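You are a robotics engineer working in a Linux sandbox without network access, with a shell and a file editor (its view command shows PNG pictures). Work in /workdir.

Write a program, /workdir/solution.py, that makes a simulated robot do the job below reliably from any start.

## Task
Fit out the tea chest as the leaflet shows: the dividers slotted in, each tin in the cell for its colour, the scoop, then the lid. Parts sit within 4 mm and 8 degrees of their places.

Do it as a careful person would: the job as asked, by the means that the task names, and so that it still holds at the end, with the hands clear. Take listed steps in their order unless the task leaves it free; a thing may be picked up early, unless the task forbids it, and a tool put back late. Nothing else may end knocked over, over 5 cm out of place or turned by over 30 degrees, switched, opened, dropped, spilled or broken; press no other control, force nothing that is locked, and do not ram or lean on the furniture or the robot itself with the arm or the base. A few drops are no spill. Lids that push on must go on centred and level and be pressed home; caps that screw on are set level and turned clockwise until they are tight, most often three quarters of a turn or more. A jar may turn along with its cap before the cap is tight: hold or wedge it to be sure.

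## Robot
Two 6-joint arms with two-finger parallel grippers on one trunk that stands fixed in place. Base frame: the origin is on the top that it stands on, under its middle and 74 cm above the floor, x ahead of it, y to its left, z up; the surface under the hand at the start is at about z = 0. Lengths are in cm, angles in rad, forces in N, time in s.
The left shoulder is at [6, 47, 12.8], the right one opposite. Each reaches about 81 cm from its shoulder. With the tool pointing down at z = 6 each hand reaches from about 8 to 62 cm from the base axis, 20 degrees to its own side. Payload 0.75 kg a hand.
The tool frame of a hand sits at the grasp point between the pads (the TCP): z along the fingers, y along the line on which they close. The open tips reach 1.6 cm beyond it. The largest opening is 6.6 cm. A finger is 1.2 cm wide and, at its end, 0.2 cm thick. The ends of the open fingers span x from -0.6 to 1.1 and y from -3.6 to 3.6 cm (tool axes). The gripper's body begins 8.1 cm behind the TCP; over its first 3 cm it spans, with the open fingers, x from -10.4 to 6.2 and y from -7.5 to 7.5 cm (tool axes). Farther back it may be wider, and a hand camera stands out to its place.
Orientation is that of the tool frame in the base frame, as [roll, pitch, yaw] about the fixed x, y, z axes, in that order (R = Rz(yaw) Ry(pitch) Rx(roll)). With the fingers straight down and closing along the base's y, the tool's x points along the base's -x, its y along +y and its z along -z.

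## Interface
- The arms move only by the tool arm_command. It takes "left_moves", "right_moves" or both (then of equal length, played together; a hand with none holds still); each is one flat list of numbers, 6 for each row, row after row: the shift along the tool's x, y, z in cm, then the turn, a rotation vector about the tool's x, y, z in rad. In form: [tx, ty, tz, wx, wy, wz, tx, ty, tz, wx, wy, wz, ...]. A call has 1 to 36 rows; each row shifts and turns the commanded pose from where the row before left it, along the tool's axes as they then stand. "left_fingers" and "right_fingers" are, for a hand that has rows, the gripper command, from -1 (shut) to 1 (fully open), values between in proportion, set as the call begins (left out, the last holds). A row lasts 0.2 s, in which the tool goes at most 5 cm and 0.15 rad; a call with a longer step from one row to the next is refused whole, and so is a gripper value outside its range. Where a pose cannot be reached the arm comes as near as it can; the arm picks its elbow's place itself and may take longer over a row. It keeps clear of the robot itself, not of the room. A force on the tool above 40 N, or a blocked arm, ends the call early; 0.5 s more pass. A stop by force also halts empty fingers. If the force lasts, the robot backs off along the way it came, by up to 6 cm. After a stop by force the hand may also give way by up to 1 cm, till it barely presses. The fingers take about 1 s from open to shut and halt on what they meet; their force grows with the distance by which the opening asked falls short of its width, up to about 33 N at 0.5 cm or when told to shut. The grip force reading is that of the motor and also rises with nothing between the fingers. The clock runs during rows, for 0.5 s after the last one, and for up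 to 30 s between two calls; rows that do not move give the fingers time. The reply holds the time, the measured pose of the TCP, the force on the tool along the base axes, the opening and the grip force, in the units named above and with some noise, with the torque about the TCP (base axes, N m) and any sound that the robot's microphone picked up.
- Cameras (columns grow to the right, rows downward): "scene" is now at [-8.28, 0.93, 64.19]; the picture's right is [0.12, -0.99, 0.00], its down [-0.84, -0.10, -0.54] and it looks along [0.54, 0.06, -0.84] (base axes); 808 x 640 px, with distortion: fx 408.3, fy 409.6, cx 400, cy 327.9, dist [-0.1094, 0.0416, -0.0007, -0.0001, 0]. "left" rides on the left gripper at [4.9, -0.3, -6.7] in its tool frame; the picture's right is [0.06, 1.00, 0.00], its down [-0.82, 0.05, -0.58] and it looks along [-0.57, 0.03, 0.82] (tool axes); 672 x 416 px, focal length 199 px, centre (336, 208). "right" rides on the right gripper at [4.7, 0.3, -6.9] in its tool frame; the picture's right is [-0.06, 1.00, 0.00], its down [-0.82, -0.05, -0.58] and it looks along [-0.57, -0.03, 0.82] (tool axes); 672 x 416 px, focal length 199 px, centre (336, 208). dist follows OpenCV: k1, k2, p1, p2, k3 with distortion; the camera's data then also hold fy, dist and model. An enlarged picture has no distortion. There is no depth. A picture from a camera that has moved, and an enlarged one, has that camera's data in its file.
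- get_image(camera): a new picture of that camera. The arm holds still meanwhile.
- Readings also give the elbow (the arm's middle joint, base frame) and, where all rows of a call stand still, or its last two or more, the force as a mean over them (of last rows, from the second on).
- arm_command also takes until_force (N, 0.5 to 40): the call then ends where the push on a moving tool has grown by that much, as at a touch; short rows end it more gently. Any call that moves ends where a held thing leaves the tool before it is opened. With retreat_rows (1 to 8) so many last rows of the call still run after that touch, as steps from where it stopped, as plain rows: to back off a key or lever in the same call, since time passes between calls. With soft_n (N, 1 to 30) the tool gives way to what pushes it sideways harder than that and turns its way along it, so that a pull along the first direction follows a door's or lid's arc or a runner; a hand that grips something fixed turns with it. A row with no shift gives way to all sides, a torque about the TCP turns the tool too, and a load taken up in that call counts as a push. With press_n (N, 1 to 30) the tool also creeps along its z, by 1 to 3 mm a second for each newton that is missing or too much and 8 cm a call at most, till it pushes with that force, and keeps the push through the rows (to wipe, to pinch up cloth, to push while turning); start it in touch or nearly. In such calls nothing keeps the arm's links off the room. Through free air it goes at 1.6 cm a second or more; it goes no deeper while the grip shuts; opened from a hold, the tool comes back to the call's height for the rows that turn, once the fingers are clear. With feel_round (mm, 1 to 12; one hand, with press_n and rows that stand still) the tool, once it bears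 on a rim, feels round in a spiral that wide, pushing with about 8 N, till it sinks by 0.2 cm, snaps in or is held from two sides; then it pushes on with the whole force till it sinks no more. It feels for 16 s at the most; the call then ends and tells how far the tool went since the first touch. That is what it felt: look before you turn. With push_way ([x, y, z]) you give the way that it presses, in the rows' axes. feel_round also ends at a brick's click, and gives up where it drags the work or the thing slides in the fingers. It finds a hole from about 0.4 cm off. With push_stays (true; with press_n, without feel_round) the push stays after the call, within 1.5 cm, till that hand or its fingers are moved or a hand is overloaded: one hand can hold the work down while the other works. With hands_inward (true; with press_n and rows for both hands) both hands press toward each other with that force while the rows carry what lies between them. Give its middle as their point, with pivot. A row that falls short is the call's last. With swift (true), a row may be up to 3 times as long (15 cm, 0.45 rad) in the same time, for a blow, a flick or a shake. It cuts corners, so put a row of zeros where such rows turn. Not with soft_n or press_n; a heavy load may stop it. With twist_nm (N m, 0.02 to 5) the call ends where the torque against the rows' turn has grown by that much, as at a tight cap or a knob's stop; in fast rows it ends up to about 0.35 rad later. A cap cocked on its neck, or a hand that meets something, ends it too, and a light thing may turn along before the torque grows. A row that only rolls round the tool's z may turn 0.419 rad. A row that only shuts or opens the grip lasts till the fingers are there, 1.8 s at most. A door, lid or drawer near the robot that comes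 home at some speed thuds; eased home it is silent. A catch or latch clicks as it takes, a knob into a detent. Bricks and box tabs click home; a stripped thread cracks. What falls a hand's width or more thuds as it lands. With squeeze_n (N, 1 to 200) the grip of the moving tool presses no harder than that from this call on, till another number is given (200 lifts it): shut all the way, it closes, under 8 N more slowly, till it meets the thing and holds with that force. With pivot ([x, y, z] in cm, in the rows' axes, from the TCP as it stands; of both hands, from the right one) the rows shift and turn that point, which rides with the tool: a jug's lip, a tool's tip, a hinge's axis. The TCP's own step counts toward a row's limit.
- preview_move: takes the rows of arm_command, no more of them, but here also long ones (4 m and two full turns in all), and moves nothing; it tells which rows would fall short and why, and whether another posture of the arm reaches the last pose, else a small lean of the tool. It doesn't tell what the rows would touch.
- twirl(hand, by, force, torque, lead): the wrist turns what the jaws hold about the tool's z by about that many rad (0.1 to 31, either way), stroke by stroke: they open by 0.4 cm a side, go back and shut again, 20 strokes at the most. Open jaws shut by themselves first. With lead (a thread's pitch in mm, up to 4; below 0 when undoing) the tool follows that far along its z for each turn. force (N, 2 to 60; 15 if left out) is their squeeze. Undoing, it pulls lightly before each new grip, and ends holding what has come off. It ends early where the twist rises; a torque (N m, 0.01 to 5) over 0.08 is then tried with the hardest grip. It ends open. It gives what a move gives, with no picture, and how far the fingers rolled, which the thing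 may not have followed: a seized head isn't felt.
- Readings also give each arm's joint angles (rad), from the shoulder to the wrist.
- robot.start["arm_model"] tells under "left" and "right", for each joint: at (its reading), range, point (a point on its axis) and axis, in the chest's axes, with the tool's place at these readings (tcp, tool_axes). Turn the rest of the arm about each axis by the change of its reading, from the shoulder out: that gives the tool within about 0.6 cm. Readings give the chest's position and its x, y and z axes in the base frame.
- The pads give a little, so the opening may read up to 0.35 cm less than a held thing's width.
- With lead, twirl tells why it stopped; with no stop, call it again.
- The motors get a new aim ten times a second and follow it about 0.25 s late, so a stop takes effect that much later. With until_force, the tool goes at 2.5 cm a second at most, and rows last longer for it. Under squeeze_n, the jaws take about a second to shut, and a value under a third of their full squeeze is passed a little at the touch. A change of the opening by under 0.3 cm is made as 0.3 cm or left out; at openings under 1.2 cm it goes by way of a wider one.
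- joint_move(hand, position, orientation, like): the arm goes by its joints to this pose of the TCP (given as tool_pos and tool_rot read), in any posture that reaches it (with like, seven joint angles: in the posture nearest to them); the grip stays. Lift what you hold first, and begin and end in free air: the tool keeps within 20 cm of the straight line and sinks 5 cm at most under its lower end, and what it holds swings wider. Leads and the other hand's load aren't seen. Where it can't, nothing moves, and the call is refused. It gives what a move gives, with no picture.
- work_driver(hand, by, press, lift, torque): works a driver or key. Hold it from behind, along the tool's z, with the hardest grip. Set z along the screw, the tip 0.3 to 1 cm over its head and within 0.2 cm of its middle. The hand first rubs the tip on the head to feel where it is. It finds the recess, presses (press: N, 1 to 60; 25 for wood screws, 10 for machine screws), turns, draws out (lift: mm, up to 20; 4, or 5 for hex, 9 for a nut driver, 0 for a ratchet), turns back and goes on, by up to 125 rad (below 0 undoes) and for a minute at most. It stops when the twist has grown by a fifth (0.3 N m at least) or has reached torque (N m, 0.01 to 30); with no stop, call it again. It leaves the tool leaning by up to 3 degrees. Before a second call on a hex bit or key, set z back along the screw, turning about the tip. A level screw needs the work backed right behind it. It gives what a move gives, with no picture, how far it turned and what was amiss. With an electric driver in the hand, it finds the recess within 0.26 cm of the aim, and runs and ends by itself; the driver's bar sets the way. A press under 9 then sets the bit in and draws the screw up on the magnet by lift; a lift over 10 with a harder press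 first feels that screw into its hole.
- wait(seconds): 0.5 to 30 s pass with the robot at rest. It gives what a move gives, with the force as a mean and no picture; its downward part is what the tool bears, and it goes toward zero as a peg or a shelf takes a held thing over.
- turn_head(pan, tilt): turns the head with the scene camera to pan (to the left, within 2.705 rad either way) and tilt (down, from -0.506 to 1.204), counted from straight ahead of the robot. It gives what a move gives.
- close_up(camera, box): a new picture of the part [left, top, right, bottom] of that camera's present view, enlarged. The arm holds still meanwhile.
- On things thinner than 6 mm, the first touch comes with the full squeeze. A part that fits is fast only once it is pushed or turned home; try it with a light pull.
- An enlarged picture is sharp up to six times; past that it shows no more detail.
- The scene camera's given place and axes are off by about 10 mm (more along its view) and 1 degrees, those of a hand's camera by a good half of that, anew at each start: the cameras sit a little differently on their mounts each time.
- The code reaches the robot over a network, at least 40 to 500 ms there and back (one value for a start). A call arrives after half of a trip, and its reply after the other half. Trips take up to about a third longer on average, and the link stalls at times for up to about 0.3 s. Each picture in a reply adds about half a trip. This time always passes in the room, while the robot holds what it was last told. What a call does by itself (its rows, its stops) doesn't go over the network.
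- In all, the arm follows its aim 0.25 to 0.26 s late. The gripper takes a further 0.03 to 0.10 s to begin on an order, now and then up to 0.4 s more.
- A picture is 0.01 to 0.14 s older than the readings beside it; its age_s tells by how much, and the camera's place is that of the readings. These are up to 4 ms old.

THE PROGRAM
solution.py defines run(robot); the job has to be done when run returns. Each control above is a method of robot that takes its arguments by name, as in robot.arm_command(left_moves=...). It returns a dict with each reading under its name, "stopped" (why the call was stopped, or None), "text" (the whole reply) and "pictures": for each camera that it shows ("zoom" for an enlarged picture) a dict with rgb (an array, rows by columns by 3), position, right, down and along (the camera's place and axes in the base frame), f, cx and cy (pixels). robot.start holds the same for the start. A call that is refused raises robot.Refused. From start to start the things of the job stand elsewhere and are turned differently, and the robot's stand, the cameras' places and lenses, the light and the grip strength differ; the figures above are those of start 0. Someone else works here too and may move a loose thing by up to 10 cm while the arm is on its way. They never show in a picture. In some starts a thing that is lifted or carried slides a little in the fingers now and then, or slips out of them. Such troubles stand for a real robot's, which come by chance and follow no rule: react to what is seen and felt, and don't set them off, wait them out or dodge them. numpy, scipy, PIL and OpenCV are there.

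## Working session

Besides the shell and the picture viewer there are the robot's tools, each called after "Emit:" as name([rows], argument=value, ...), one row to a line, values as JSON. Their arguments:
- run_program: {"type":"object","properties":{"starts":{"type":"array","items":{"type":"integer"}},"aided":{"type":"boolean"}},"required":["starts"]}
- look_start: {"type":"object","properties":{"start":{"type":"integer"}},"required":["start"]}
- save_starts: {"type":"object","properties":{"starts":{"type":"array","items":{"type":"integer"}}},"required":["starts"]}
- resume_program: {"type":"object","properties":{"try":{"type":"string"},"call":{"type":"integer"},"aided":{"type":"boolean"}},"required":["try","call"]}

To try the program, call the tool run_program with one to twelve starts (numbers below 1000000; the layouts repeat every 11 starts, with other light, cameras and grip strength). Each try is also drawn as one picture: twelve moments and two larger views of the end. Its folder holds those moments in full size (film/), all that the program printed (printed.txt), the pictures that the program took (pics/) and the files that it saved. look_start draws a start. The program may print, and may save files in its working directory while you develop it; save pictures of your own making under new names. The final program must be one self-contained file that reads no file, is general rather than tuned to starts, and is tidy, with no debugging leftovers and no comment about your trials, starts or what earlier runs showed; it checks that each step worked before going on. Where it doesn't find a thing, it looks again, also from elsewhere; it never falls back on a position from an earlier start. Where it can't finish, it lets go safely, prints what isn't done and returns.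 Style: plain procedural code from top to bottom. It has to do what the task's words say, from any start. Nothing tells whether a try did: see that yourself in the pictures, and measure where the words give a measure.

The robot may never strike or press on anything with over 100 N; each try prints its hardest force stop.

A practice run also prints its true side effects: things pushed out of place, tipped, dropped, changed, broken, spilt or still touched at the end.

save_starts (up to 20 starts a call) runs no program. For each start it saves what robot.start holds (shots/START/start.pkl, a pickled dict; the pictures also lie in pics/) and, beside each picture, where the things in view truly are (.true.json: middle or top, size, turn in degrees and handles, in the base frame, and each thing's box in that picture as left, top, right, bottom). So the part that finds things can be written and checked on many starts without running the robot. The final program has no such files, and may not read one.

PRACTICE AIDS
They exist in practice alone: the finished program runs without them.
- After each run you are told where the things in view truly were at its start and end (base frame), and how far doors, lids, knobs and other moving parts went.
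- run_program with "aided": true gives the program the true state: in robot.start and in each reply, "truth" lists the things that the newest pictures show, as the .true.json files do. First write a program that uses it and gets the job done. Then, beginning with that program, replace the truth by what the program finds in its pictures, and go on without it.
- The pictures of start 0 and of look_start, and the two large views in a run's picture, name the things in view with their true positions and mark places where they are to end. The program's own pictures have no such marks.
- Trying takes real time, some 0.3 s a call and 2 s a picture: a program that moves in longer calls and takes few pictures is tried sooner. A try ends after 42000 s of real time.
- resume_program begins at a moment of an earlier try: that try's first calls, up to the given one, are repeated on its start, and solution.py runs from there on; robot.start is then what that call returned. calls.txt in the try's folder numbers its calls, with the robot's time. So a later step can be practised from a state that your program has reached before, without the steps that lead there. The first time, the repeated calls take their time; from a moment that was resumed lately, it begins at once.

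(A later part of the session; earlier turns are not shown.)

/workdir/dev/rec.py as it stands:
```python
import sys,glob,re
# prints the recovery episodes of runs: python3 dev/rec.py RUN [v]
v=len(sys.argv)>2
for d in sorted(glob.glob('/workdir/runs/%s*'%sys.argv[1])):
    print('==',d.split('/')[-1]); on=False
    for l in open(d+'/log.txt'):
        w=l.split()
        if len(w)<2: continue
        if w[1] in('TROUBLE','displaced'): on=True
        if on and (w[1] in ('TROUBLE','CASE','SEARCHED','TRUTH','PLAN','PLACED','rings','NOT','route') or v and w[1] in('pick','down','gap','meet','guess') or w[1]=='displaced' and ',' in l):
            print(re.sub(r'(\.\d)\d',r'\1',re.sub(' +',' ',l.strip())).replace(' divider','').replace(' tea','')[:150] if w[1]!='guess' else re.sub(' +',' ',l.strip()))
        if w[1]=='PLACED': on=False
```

```bash
cd /workdir && wc -l src/*.py && python3 dev/rec.py 024 | cut -c1-220 | head -120
```

```text
   230 src/1_base.py
   244 src/2_vision.py
    92 src/3_search.py
   292 src/4_arm.py
   307 src/5_survey.py
   234 src/5c_fallen.py
   189 src/6_plan.py
   280 src/7_handle.py
   121 src/9_run.py
    78 src/dbg.py
  2067 total
== 024_start37
205 TROUBLE scripted drop of the short in mouth
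214 CASE 1 short [('(29.6 2.2 4.6 | 1.9 12.3 -0.1)', 0.7)]
231 SEARCHED short (29.5 2.2 4.3 | 2.5 3.4 -0.3) askew None
231 TRUTH short [30.4, 2.3, 4.4] 0.0 3
231 PLAN short left cost 0.4 hold (-1.2 0.0 3.4 | 180.0 9.7 180.0) 2.6 to (0.0 2.6 1.0 | 0.0 0.0 0.0) 0.1s
266 PLACED short q 0.8 (-0.0 0.0 0.0 | -0.0 0.2 0.0)
362 TROUBLE the short is not in the fingers as it should be
372 TRUTH short [30.6, 18.0, 2.7] 0.0 0
372 TRUTH short [30.5, 12.8, 2.7] 0.0 0
372 TRUTH short [31.5, -44.2, 26.4] 86.0 20
372 TRUTH short [44.8, -23.3, 2.9] 1.0 0
414 PLACED short q 0.7 (-0.0 -0.0 -0.0 | 0.3 0.1 -0.0)
440 TROUBLE scripted drop of the short in travel
448 CASE 2 short [('(43.2 -21.2 3.0 | -172.5 -1.8 175.3)', 0.5)]
448 SEARCHED short (43.8 -21.4 3.6 | 0.5 -1.3 175.1) askew None
448 TRUTH short [45.0, -21.6, 2.9] -5.0 0
448 PLAN short right cost 0.4 hold (1.2 -0.0 3.4 | 180.0 9.7 -0.0) 2.6 to (0.0 -7.8 1.0 | 0.0 0.0 -180.0) 0.3s
522 PLACED short q 0.8 (0.0 -0.0 0.2 | -0.0 -0.1 -0.1)
557 TROUBLE scripted drop of the long in mouth
564 CASE 3 long [('(29.0 12.1 5.3 | -152.0 -5.8 -93.9)', 0.9)]
582 SEARCHED long (29.6 12.2 2.7 | 0.0 0.0 89.8) chest
582 TRUTH long [30.5, 12.3, 2.7] -90.0 0
582 PLAN yellow tin left cost 0.0 hold (-0.0 0.0 5.9 | 180.0 0.0 105.0) 6.2 to (2.6 -5.2 1.0 | 0.0 0.0 45.0) 0.2s
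606 TROUBLE scripted drop of the yellow tin in travel
614 CASE 4 yellow tin [('(26.9 5.1 6.0 | 127.6 -26.0 74.3)', 1.1)]
630 rings [0. 0.5] axis [ 0.7 0.0 -0.6]
630 SEARCHED yellow tin (26.8 5.1 6.0 | -0.0 50.7 -178.2) askew None
630 TRUTH yellow tin [27.7, 5.2, 6.0] -77.0 51
630 PLAN yellow tin left cost 0.3 hold (-0.2 -0.0 5.8 | -180.0 9.7 -165.0) 6.2 to (2.6 -5.2 1.0 | 0.0 0.0 -45.0) 0.6s
666 PLACED yellow tin q 0.6 (-0.0 0.1 0.0 | -0.2 -0.1 0.0)
772 TROUBLE scripted drop of the black tin in travel
779 CASE 5 black tin [('(48.1 39.6 3.7 | 177.3 21.6 -80.2)', 1.1)]
779 rings [0.5 0.0] axis [ 0.9 0.2 -0. ]
779 SEARCHED black tin (49.8 40.7 2.2 | 90.0 90.0 102.3) None
779 TRUTH black tin [50.7, 40.8, 2.2] 100.0 89
779 PLAN black tin left HANDOVER cost 0.1 hold (-0.7 0.0 2.7 | -0.0 67.5 -0.0) 6.2 to (14.0 0.0 0.0 | 0.0 0.0 45.0) 7.7s
855 PLAN black tin left cost 1.1 hold (0.0 0.0 5.9 | 180.0 0.0 60.0) 6.2 to (2.6 10.4 1.0 | 0.0 0.0 75.0) 1.1s
895 PLACED black tin q 0.6 (-0.0 -0.0 0.0 | 0.2 -0.1 -0.0)
921 TROUBLE scripted drop of the orange tin in hover
928 CASE 6 orange tin [('(26.6 4.7 6.6 | 10.0 17.6 -139.7)', 0.9)]
945 rings [0.5 0. ] axis [-0.0 -0.0 1. ]
945 SEARCHED orange tin (27.0 4.9 4.1 | 0.0 0.0 -0.1) chest
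945 TRUTH orange tin [27.9, 4.9, 4.1] 119.0 0
945 PLAN purple tin left cost 1.1 hold (-0.0 -0.0 5.9 | -180.0 0.0 -165.0) 6.2 to (-2.6 0.0 1.0 | 0.0 0.0 -60.0) 1.6s
985 PLACED purple tin q 0.6 (-0.0 -0.0 0.1 | 0.5 0.3 0.0)
== 024_start38
199 TROUBLE scripted drop of the short in travel
206 CASE 1 short [('(44.7 -17.0 5.0 | -103.8 -3.8 -168.1)', 0.8)]
206 SEARCHED short (44.4 -17.1 5.0 | 83.8 -1.4 -160.6) askew None
206 TRUTH short [43.0, -17.6, 2.9] 21.0 0
206 PLAN short right HANDOVER cost 0.3 hold (4.1 0.8 1.7 | 90.0 0.0 -22.5) 5.2 to (0.0 2.6 1.0 | 0.0 0.0 0.0) 0.6s
228 TROUBLE the fingers missed the short
235 CASE 2 short [('(49.1 -15.6 3.6 | -94.5 -37.1 171.2)', 0.5)]
235 SEARCHED short (49.2 -15.5 3.8 | 103.4 44.2 -16.9) askew None
235 PLAN short right HANDOVER cost 0.4 hold (-4.4 0.6 1.7 | -90.0 0.0 -135.0) 5.2 to (0.0 2.6 1.0 | 0.0 0.0 -180.0) 0.7s
250 TROUBLE the short is not where it was
259 CASE 3 short [('(48.8 -15.8 3.5 | 103.1 33.8 -7.4)', 0.5)]
259 SEARCHED short (46.5 -16.9 4.6 | 45.6 -47.2 157.6) askew None
259 TRUTH short [46.3, -16.9, 2.1] 17.0 115
259 PLAN short right HANDOVER cost 0.4 hold (4.6 0.3 1.7 | -90.0 0.0 112.5) 5.2 to (0.0 2.6 1.0 | 0.0 0.0 0.0) 0.6s
271 TROUBLE the short is not where it was
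== 024_start39
148 TROUBLE scripted drop of the short in travel
156 CASE 1 short [('(39.0 -0.3 3.3 | -114.5 26.4 -38.2)', 0.7)]
156 SEARCHED short (39.8 0.7 0.2 | -90.0 0.0 -68.4) None
156 TRUTH short [40.4, 0.5, 0.2] -68.0 90
156 TROUBLE no hand can take the short to its place
168 CASE 2 short [('(38.9 -0.3 3.6 | 114.6 -27.5 145.6)', 0.7)]
168 SEARCHED short (39.4 -0.8 3.6 | -136.9 29.1 -43.9) askew None
168 PLAN short left HANDOVER cost 0.7 hold (-4.1 -0.8 1.7 | 90.0 0.0 157.5) 5.2 to (0.0 2.6 1.0 | 0.0 0.0 -180.0) 0.9s
181 TROUBLE the short is not where it was
190 CASE 3 short [('(39.3 -0.0 3.0 | 121.4 -22.2 134.1)', 0.7)]
190 SEARCHED short (39.8 0.7 0.2 | -90.0 0.0 -68.4) None
190 TRUTH short [40.4, 0.5, 0.2] -68.0 90
190 TROUBLE no hand can take the short to its place
== 024_start40
104 TROUBLE scripted drop of the short in hover
113 CASE 1 short [('(30.7 8.0 4.6 | -7.5 -22.8 -177.7)', 0.8)]
130 SEARCHED short (30.8 8.0 2.7 | 0.0 0.0 -0.2) chest
130 TRUTH short [30.5, 7.8, 3.0] 0.0 3
130 PLAN short right cost 0.4 hold (-1.2 0.0 3.4 | 180.0 9.7 180.0) 2.6 to (0.0 2.6 1.0 | 0.0 0.0 0.0) 0.3s
181 PLACED short q 0.8 (0.0 -0.0 -0.0 | 0.0 0.3 -0.0)
213 TROUBLE scripted drop of the short in hover
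221 CASE 2 short [('(29.3 -4.5 3.7 | 86.0 23.9 0.2)', 0.9)]
238 SEARCHED short (29.7 -4.5 3.4 | 89.7 24.7 0.0) askew None
238 TRUTH short [29.5, -4.7, 3.4] 0.0 90
238 PLAN short left HANDOVER cost 3.0 hold (-4.9 1.1 1.7 | -90.0 0.0 -135.0) 5.2 to (0.0 -2.6 1.0 | 0.0 0.0 -180.0) 1.7s
311 PLACED short q 0.8 (0.0 -0.0 -0.0 | 0.1 -0.2 -0.0)
385 TROUBLE scripted drop of the long in hover
393 CASE 3 long [('(30.5 2.0 4.8 | -35.9 -6.0 94.1)', 0.8)]
413 SEARCHED long (30.7 2.3 2.7 | 0.0 0.0 89.8) chest
413 TRUTH long [30.5, 2.2, 2.7] -90.0 0
413 PLAN yellow tin right cost 0.0 hold (-0.0 -0.0 5.9 | 180.0 0.0 -105.0) 6.2 to (2.6 -5.2 1.0 | 0.0 0.0 -45.0) 0.4s
456 PLACED yellow tin q 0.7 (-0.1 -0.0 0.0 | 0.7 -0.0 -0.0)
498 TROUBLE scripted drop of the red tin in mouth
506 CASE 4 red tin [('(32.9 0.3 6.2 | -150.3 -41.6 -45.3)', 0.9)]
524 rings [0.6 0. ] axis [-0.0 0. 1. ]
524 SEARCHED red tin (33.4 0.2 4.1 | 0.0 0.0 -0.2) chest
524 TRUTH red tin [33.1, 0.1, 4.1] 17.0 0
524 PLAN green tin left cost 0.8 hold (-0.1 0.2 5.8 | 180.0 9.7 120.0) 6.2 to (2.6 5.2 1.0 | 0.0 0.0 15.0) 1.4s
560 PLACED green tin q 0.7 (0.0 0.0 0.1 | -0.5 0.0 -0.0)
597 TROUBLE scripted drop of the black tin in mouth
605 CASE 5 black tin [('(33.2 10.6 6.8 | -22.9 30.5 152.0)', 0.7)]
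621 rings [0.8 0. ] axis [ 0.0 -0. 1. ]
621 SEARCHED black tin (33.5 10.6 4.1 | 0.0 0.0 -0.3) chest
621 TRUTH black tin [33.2, 10.5, 4.1] -168.0 0
621 PLAN orange tin left cost 0.3 hold (-0.2 0.0 5.8 | 180.0 9.7 180.0) 6.2 to (-2.6 -5.2 1.0 | 0.0 0.0 -30.0) 0.4s
644 TROUBLE scripted drop of the orange tin in travel
650 CASE 6 orange tin [('(36.8 42.7 2.2 | -90.0 0.0 -115.4)', 1.1)]
650 rings [0.0 0.5 ] axis [ 0.9 -0.4 -0. ]
650 SEARCHED orange tin (36.8 42.7 2.2 | 90.0 90.0 -114.7) None
650 TRUTH orange tin [36.5, 42.4, 2.2] 67.0 89
650 PLAN orange tin left HANDOVER cost 0.0 hold (-0.8 0.0 1.6 | 180.0 -90.0 0.0) 6.2 to (-2.6 -5.2 1.0 | 0.0 0.0 -120.0) 2.1s
725 PLACED orange tin q 0.6 (-0.0 -0.0 -0.0 | -0.1 0.5 -0.0)
900 TROUBLE scripted drop of the scoop in mouth
909 CASE 7 scoop [('(29.6 -9.5 5.4 | -26.9 -77.7 103.3)', 0.8)]
923 SEARCHED scoop (30.8 -10.2 2.0 | 0.0 0.0 -0.2) chest
923 TRUTH scoop [30.6, -10.3, 2.0] -89.0 0
923 PLAN lid right cost 0.3 hold (-0.2 0.0 5.1 | 180.0 -9.7 -15.0) 5.0 to (0.0 0.0 5.0 | 0.0 0.0 0.0) 1.4s
```

```bash
cd /workdir && cat src/6_plan.py src/9_run.py
```

```text
# ---------------------------------------------------------------- choosing hand and grasp

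# For each kind of part: its width between the fingers, their opening to take it and to let it go,
# and the turns about its upright that leave it the same.
WIDTH = {"short": 0.4, "long": 0.4, "tin": 4.4, "scoop": 1.3, "lid": 2.36}
TAKE = {"short": 2.6, "long": 3.0, "tin": 6.2, "scoop": 3.4, "lid": 5.0}
LEAVE = {"short": 1.8, "long": 1.8, "tin": 5.1, "scoop": 2.0, "lid": 4.5}
TURNS = {"short": (0, np.pi), "long": (0,), "tin": np.arange(24) * np.pi / 12, "scoop": (0,), "lid": (0, np.pi)}
RISE = {"short": 6, "long": 6, "tin": 8, "scoop": 8, "lid": 4}  # the hand's way up from the part's seat


def new_grasp(hold, width, opening, cost=0.0, turn=0.0, press=0.0):
    """hold is the hand's pose in the part's frame; press is how far beyond it the hand aims."""
    return SimpleNamespace(hold=hold, width=width, opening=opening, cost=cost, turn=turn, press=press)


def holds_for(part):
    """Poses of the hand in which it can seat the part, each with a cost for its lean."""
    spots = {"short": [(-0.95, 1.9, 0), (-2.7, 1.9, 0)], "tin": [(0, 4.3, 0)],
             "long": [(x, 1.9, yaw) for x in (-LONG_SEAT, 5.2 - LONG_SEAT) for yaw in (0, np.pi)],
             "scoop": [(-2.1, 0.6, yaw) for yaw in (0, np.pi)],
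             "lid": [(0, 3.6, yaw) for yaw in np.arange(12) * np.pi / 12]}[part.kind]
    best = 0.17 if part.kind == "short" else 0
    holds = [(4 * (lean - best) ** 2 + 0.3 * abs(x) * (part.kind == "short"), downward(x, 0, z, yaw, lean) @ at(z=-1.6))
             for x, z, yaw in spots for lean in (0, 0.17, -0.17, 0.33, -0.33, 0.45, 0.56)]
    return sorted(holds, key=lambda option: option[0])


def turned(part, hold, *openings):
    """All grasps that come to the same as this hold; the first opening is the best."""
    return [new_grasp(at(yaw=turn) @ hold, WIDTH[part.kind], opening, index, turn)
            for index, opening in enumerate(openings) for turn in TURNS[part.kind]]


def rescue_grasps(part):
    """Grasps from all round, near the part's ends, that serve to hand a fallen part over."""
    ends = {"short": (-3.8, 3.8), "long": (-8, -3.8, 3.8, 8)}.get(part.kind, ())
    lines = [((x, 0, 1.7), way, width, depth) for x in ends
             for way, width, depth in (((0, 1, 0), 0.4, 0.1), ((0, 0, 1), 3.4, 0.7), ((0, 0, 1), 3.4, 0))]
    if part.kind == "tin":
        lines = [((0, 0, z), at(yaw=yaw)[:3, 0], 4.4, 0.8) for z in (1.6, 3.1) for yaw in np.arange(12) * np.pi / 12]
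    if part.kind == "scoop":
        lines = [((2.65, 0, 1), (0, 1, 0), 3.3, 0.4), ((2.65, 0, 1), (0, 0, 1), 1.9, 0.6)]
    grasps, palm = [], grid((-2.5, 0, 2.5), (0,), (-5, -7, -9))
    for middle, way, width, depth in lines:
        for angle, side in grid(np.arange(16) * np.pi / 8, (1, -1)):
            along = rot(angle * np.array(way)) @ ([1, 0, 0] if way[2] else [0, 0, 1])
            hold = frame(np.c_[side * np.cross(way, along), side * np.array(way), along], middle) @ at(z=depth - 1.6)
            if distance(posed(part, at()), apply(hold, palm)).min() > 1:
                grasps += [new_grasp(hold, width, width + more, (more < 1) + (depth == 0), press=0.45 * (depth == 0))
                           for more in (1.8, 0.9)]
    return grasps


def backed_off(hand, by):
    """A pose of the hand further up, by the way that keeps a part between the fingers."""
    return at(*by * unit([0, 0, 1] - hand[2, 1] * hand[:3, 1])) @ hand


def strain(q):
    return 0.06 * q[5] ** 2 + 0.2 * q[3] ** 2 + 4 * max(q[4] - 1.9, 0)


def posture_cost(arm, pose, rise):
    """How awkward the arm is at a pose and on the way up from it; also its joint angles there."""
    q = joints_for(arm, pose, bend=0.5) if pose[2, 2] < -0.6 else None
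    above = None if q is None else joints_for(arm, backed_off(pose, rise), q, 0.36)
    if above is None:
        return np.inf, q
    return 4 * max(1 - above[2], 0) ** 2 + strain(q), q


def easiest(world, arm, part, pose, grasps, rise, count=1):
    """The few grasps that cost least with the part at a pose, each with its cost."""
    options, best = [(*posture_cost(arm, pose @ grasp.hold, rise), grasp) for grasp in grasps], []
    for cost, q, grasp in sorted(options, key=lambda option: option[0] + option[2].cost):
        if cost + grasp.cost >= (best[-1][0] if len(best) == count else np.inf):
            break
        fingers, body = room_for(world, arm, q, grasp.opening, [part])
        above = joints_for(arm, backed_off(hand_pose(arm, q), 9), q)
        if above is not None:
            body = min(body, room_for(world, arm, above, grasp.opening, [part])[1])
        if fingers > 0.03 and body > 0.4:
            cost += grasp.cost + 3 * max(0.6 - fingers, 0) + 0.5 * max(2.5 - body, 0)
            best = sorted(best + [(cost, grasp)], key=lambda option: option[0])[:count]
    return best


def choose(world, part, start, goal):
    """The easiest way for one hand to move the part between two poses, or None."""
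    tight = LEAVE[part.kind] + 0.2
    openings = (tight,) if part.base is world.chest else (TAKE[part.kind], tight)[:1 + part.askew]
    best = SimpleNamespace(cost=np.inf)
    for arm in world.arms:
        for cost, hold in holds_for(part):
            if cost >= best.cost:
                break
            for leaving, leave in easiest(world, arm, part, goal, turned(part, hold, LEAVE[part.kind]), RISE[part.kind]):
                grasps = turned(part, hold, *openings) if cost + leaving < best.cost else []
                for taking, take in easiest(world, arm, part, start, grasps, 4.5):
                    if cost + leaving + taking < best.cost:
                        best = SimpleNamespace(cost=cost + leaving + taking, picker=arm, placer=arm, grasp=take,
                                               turn=at(yaw=leave.turn - take.turn))
    return best if best.cost < np.inf else None


def meeting_pose(world, part, holds):
    """A pose of the part in the air in which the left and the right hand can both take these holds."""
    left, right = (hold[:3, 2] for hold in holds)
    across, up = unit(right - left), -unit(left + right)
    centred = frame([np.cross(across, up), across, up], [0, 0, 0]) @ at(*-np.mean(holds, 0)[:3, 3])
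    steps = grid((0, -1, 1), (0, -1, 1), (0, 1), (0, -1, 1), (0, -1, 1, -2, 2), (0, -1, 1, -2, 2))
    for step in steps[np.argsort(norm(steps), kind="stable")][:400]:
        pose = twist([28, 0, 17, 0, 0, 0] + step * [7, 8, 6, 0.25, 0.35, 0.4]) @ centred
        for arm, hold in zip(world.arms, holds):
            q = joints_for(arm, pose @ hold, bend=0.7)
            if q is None or q[4] < 0.5 or strain(q) > 1 or joints_for(arm, pose @ hold @ at(z=-9), q) is None:
                break
            if min(room_for(world, arm, q, OPEN, [part])) < 2.5 or corners_of(part, pose)[:, 2].min() < SAFE_LEVEL:
                break
        else:
            return pose
    return None


def choose_handover(world, part, start, goal):
    """A way for one hand to pick the part up as it lies and for the other to take it on from there, or None."""
    pairs, rescues = [], rescue_grasps(part)
    for picker, placer in (world.arms, world.arms[::-1]):
        picks = easiest(world, picker, part, start, rescues, 4.5, 8)
        for cost, hold in holds_for(part) if picks else ():
            for leaving, leave in easiest(world, placer, part, goal, turned(part, hold, LEAVE[part.kind]), RISE[part.kind]):
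                for take in turned(part, hold, TAKE[part.kind]):
                    for picking, grasp in picks:
                        angle = np.arccos(np.clip(grasp.hold[:3, 2] @ take.hold[:3, 2], -1, 1))
                        if 1.1 < angle < 2.5:
                            pairs.append(SimpleNamespace(cost=cost + leaving + picking + (angle - 1.7) ** 2, picker=picker,
                                                         placer=placer, grasp=grasp, take=take,
                                                         turn=at(yaw=leave.turn - take.turn)))
    points, tries = surface_of(hand_part(TAKE[part.kind]), 1.0)[0], 0
    for move in sorted(pairs, key=lambda pair: pair.cost):
        gaps = distance(posed(hand_part(move.grasp.opening), move.grasp.hold), apply(move.take.hold, points))
        if (gaps > np.clip(0.8 - 0.3 * points[:, 2], 0.8, 3)).all() and tries < 12:
            holds = [move.grasp.hold if arm is move.picker else move.take.hold for arm in world.arms]
            move.meeting, tries = meeting_pose(world, part, holds), tries + 1
            if move.meeting is not None:
                return move
    return None


def free_spots(world, part, lie):
    """Places on the table with room for the part, lying this way up."""
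    points = apply(lie, grid(*[np.linspace(low, high, 7) for low, high in part.bounds.T])) * [1, 1, 0] + [0, 0, 2.5]
    places = grid((14, 19, 24, 30, 36, 42), (0, -6, 6, -12, 12, -24, 24, -36, 36), (0,), (0, np.pi / 2))
    return [at(*place) @ lie for place in sorted(places, key=lambda place: abs(place[1]) > 12)
            if room_around(world, apply(at(*place), points), [part]) > 2.4]


def plan(world, part, seat):
    """The next move of the part toward its seat in the chest: direct, or to where the other hand reaches."""
    for arm in world.arms:
        arm.drift, arm.sure = np.eye(4), False
    goal = world.chest.pose @ seat
    stops = [(base, spot) for base, spot in seats_for(world, part) if base is world.chest and part.kind == "short"]
    stops += [(None, spot) for spot in free_spots(world, part, at()) if part.kind not in ("short", "long")]
    for method in (choose, choose_handover):
        moves = []
        for base, spot in [(world.chest, seat)] + stops:
            middle = spot if base is None else base.pose @ spot
            if spot is not seat and norm((middle - part.pose)[:3, 3]) < 1:
                continue
            first = method(world, part, part.pose, middle)
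            second = first and (spot is seat or choose(world, part, middle, goal))
            if second:
                first.base, first.spot = base, spot @ first.turn
                if spot is seat:
                    return first
                moves.append((first.cost + second.cost, first))
            if len(moves) == 3 or method is choose and not can_take(world, part):
                break
        if moves:
            return min(moves, key=lambda option: option[0])[1]
    raise Trouble("no hand can take the %s to its place" % part.name)


def can_take(world, part):
    """Whether a hand can grasp the part, as it lies, in a way that lets it seat the part."""
    return any(easiest(world, arm, part, part.pose, turned(part, hold, LEAVE[part.kind] + 0.2), 4.5)
               for _, hold in holds_for(part) for arm in world.arms)
# ---------------------------------------------------------------- the job

def holder(world, part):
    return next((arm for arm in world.arms if arm.held is part), None)


def back_away(world):
    """Draws the hands clear and parks them after a failed step; notes what they no longer hold."""
    reply = world.robot.wait(seconds=2)
    for arm in world.arms:
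        note(arm, reply, arm.command)
        dbg('  back away', arm.name, arm.gap, arm.held and arm.held.name)  #DBG
        if arm.held is not None and not holds(arm):
            print("the %s has slipped out of the fingers" % arm.held.name)
            arm.held = None
    for arm in sorted(world.arms, key=lambda arm: arm.held is not None):
        hand, other = hand_pose(arm, arm.aim), hand_pose(other_arm(world, arm))
        height = apply(hand, carried_points(arm))[:, 2].min()
        if norm((hand - other)[:3, 3]) < 12:
            slide(arm, hand @ at(z=-5), 1.0)
        elif height < 6.5:
            slide(arm, backed_off(hand, 6.5 - height), 0.4)
        park(world, [arm])


def put(world, part, seat):
    """Brings one part to its seat in the chest, and tries again whenever a step fails."""
    world.tries, failed, move = 0, False, None
    for attempt in range(12):
        try:
            if failed:
                back_away(world)
            in_rack = part.base is not None and part.base is not world.chest and world.tries < 3
            view = take_stock(world, [part.base if in_rack else part] if failed else [])
            if failed: dbg_truth(world, part)  #DBG
            failed = False
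            if attempt == 0:
                world.before = view.picture
                for other in world.parts:
                    other.was = other.pose
            if world.chest.pose is None:
                raise Trouble("the chest is not to be seen")
            if holder(world, part) is None:
                if part.pose is None:
                    raise Trouble("the %s is not to be seen" % part.name)
                if part.base is world.chest and norm((part.seat - seat)[:3, 3]) < 0.1:
                    return
                t0 = time.process_time()  #DBG
                move = plan(world, part, seat)
                dbg('PLAN', part.name, move.picker.name, 'HANDOVER' * (move.picker is not move.placer), 'cost %.2f' % move.cost, 'hold', dbg_pose(move.grasp.hold), move.grasp.opening, 'to', dbg_pose(move.spot), '%.1fs' % (time.process_time() - t0))  #DBG
                pick(world, move.picker, part, move.grasp, 0.35 if world.tries else 0.55)
            if holder(world, part) is not move.placer:
                hand_over(world, move)
            if move.base is None:
                set_down(world, move.placer, move.spot)
            else:
                insert(world, move.placer, move.spot)
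                if norm((move.spot - seat)[:3, 3]) < 0.1:
                    return
        except (Trouble, world.robot.Refused) as trouble:
            print("trying again:", trouble)
            dbg('TROUBLE', trouble)  #DBG
            world.tries, failed = world.tries + 1, True
            if world.tries == 7:
                break
            if world.tries == 4 and DBG.drops: break  #DBG
    raise Trouble("the %s could not be put in its place" % part.name)


def prepare(world):
    """Calibrates the arms against the chest and finds all parts."""
    if world.calibrated: return  #DBG
    for _ in range(3):
        try:
            world.calibrated = False
            survey(world, [world.chest])
            if world.chest.pose is None:
                raise Trouble("the chest is not to be seen")
            calibrate(world)
            survey(world, [part for part in world.parts if part.base is None and part is not world.chest])
            return
        except (Trouble, world.robot.Refused) as trouble:
            print("trying again:", trouble)
    raise Trouble("the arms could not be calibrated against the chest")


def give_up(world):
    """Sets down what a hand still holds on a free patch of the table, and parks the arms."""
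    for arm in world.arms:
        lie = None if arm.held is None else levelled(arm.held, downward(0, 0, 0) @ arm.grip)
        for spot in [] if lie is None else free_spots(world, arm.held, at(*-lie[:2, 3]) @ lie):
            q = joints_for(arm, spot @ inv(arm.grip), bend=0.6)
            if q is not None and room_for(world, arm, q, OPEN)[1] > 1:
                set_down(world, arm, spot)
                break
    park(world, world.arms)


def run(robot):
    world = new_world(robot)
    world, first = dbg_resume(robot, world)  #DBG
    steps = [(part, at(0, y, FLOOR)) for part, y in zip(world.shorts, GROOVES)]
    steps.append((world.long, at(0, LONG_SEAT, FLOOR, np.pi / 2)))
    steps += [(tin, at(*CELLS[tin.colour], FLOOR)) for tin in world.tins]
    steps += [(world.scoop, at(0, SCOOP_SEAT, FLOOR)), (world.lid, at(0, 0, RIM))]
    steps = steps[first:]  #DBG
    try:
        prepare(world)
        while steps:
            dbg_save(world, 15 - len(steps))  #DBG
            put(world, *steps[0])
            steps.pop(0)
        park(world, world.arms)
    except (Trouble, robot.Refused) as trouble:
        print("giving up:", trouble)
        print("not in place:", ", ".join(part.name for part, _ in steps) or "nothing")
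        try:
            back_away(world)
            give_up(world)
        except (Trouble, robot.Refused) as trouble:
            print("the hands could not be cleared:", trouble)
```

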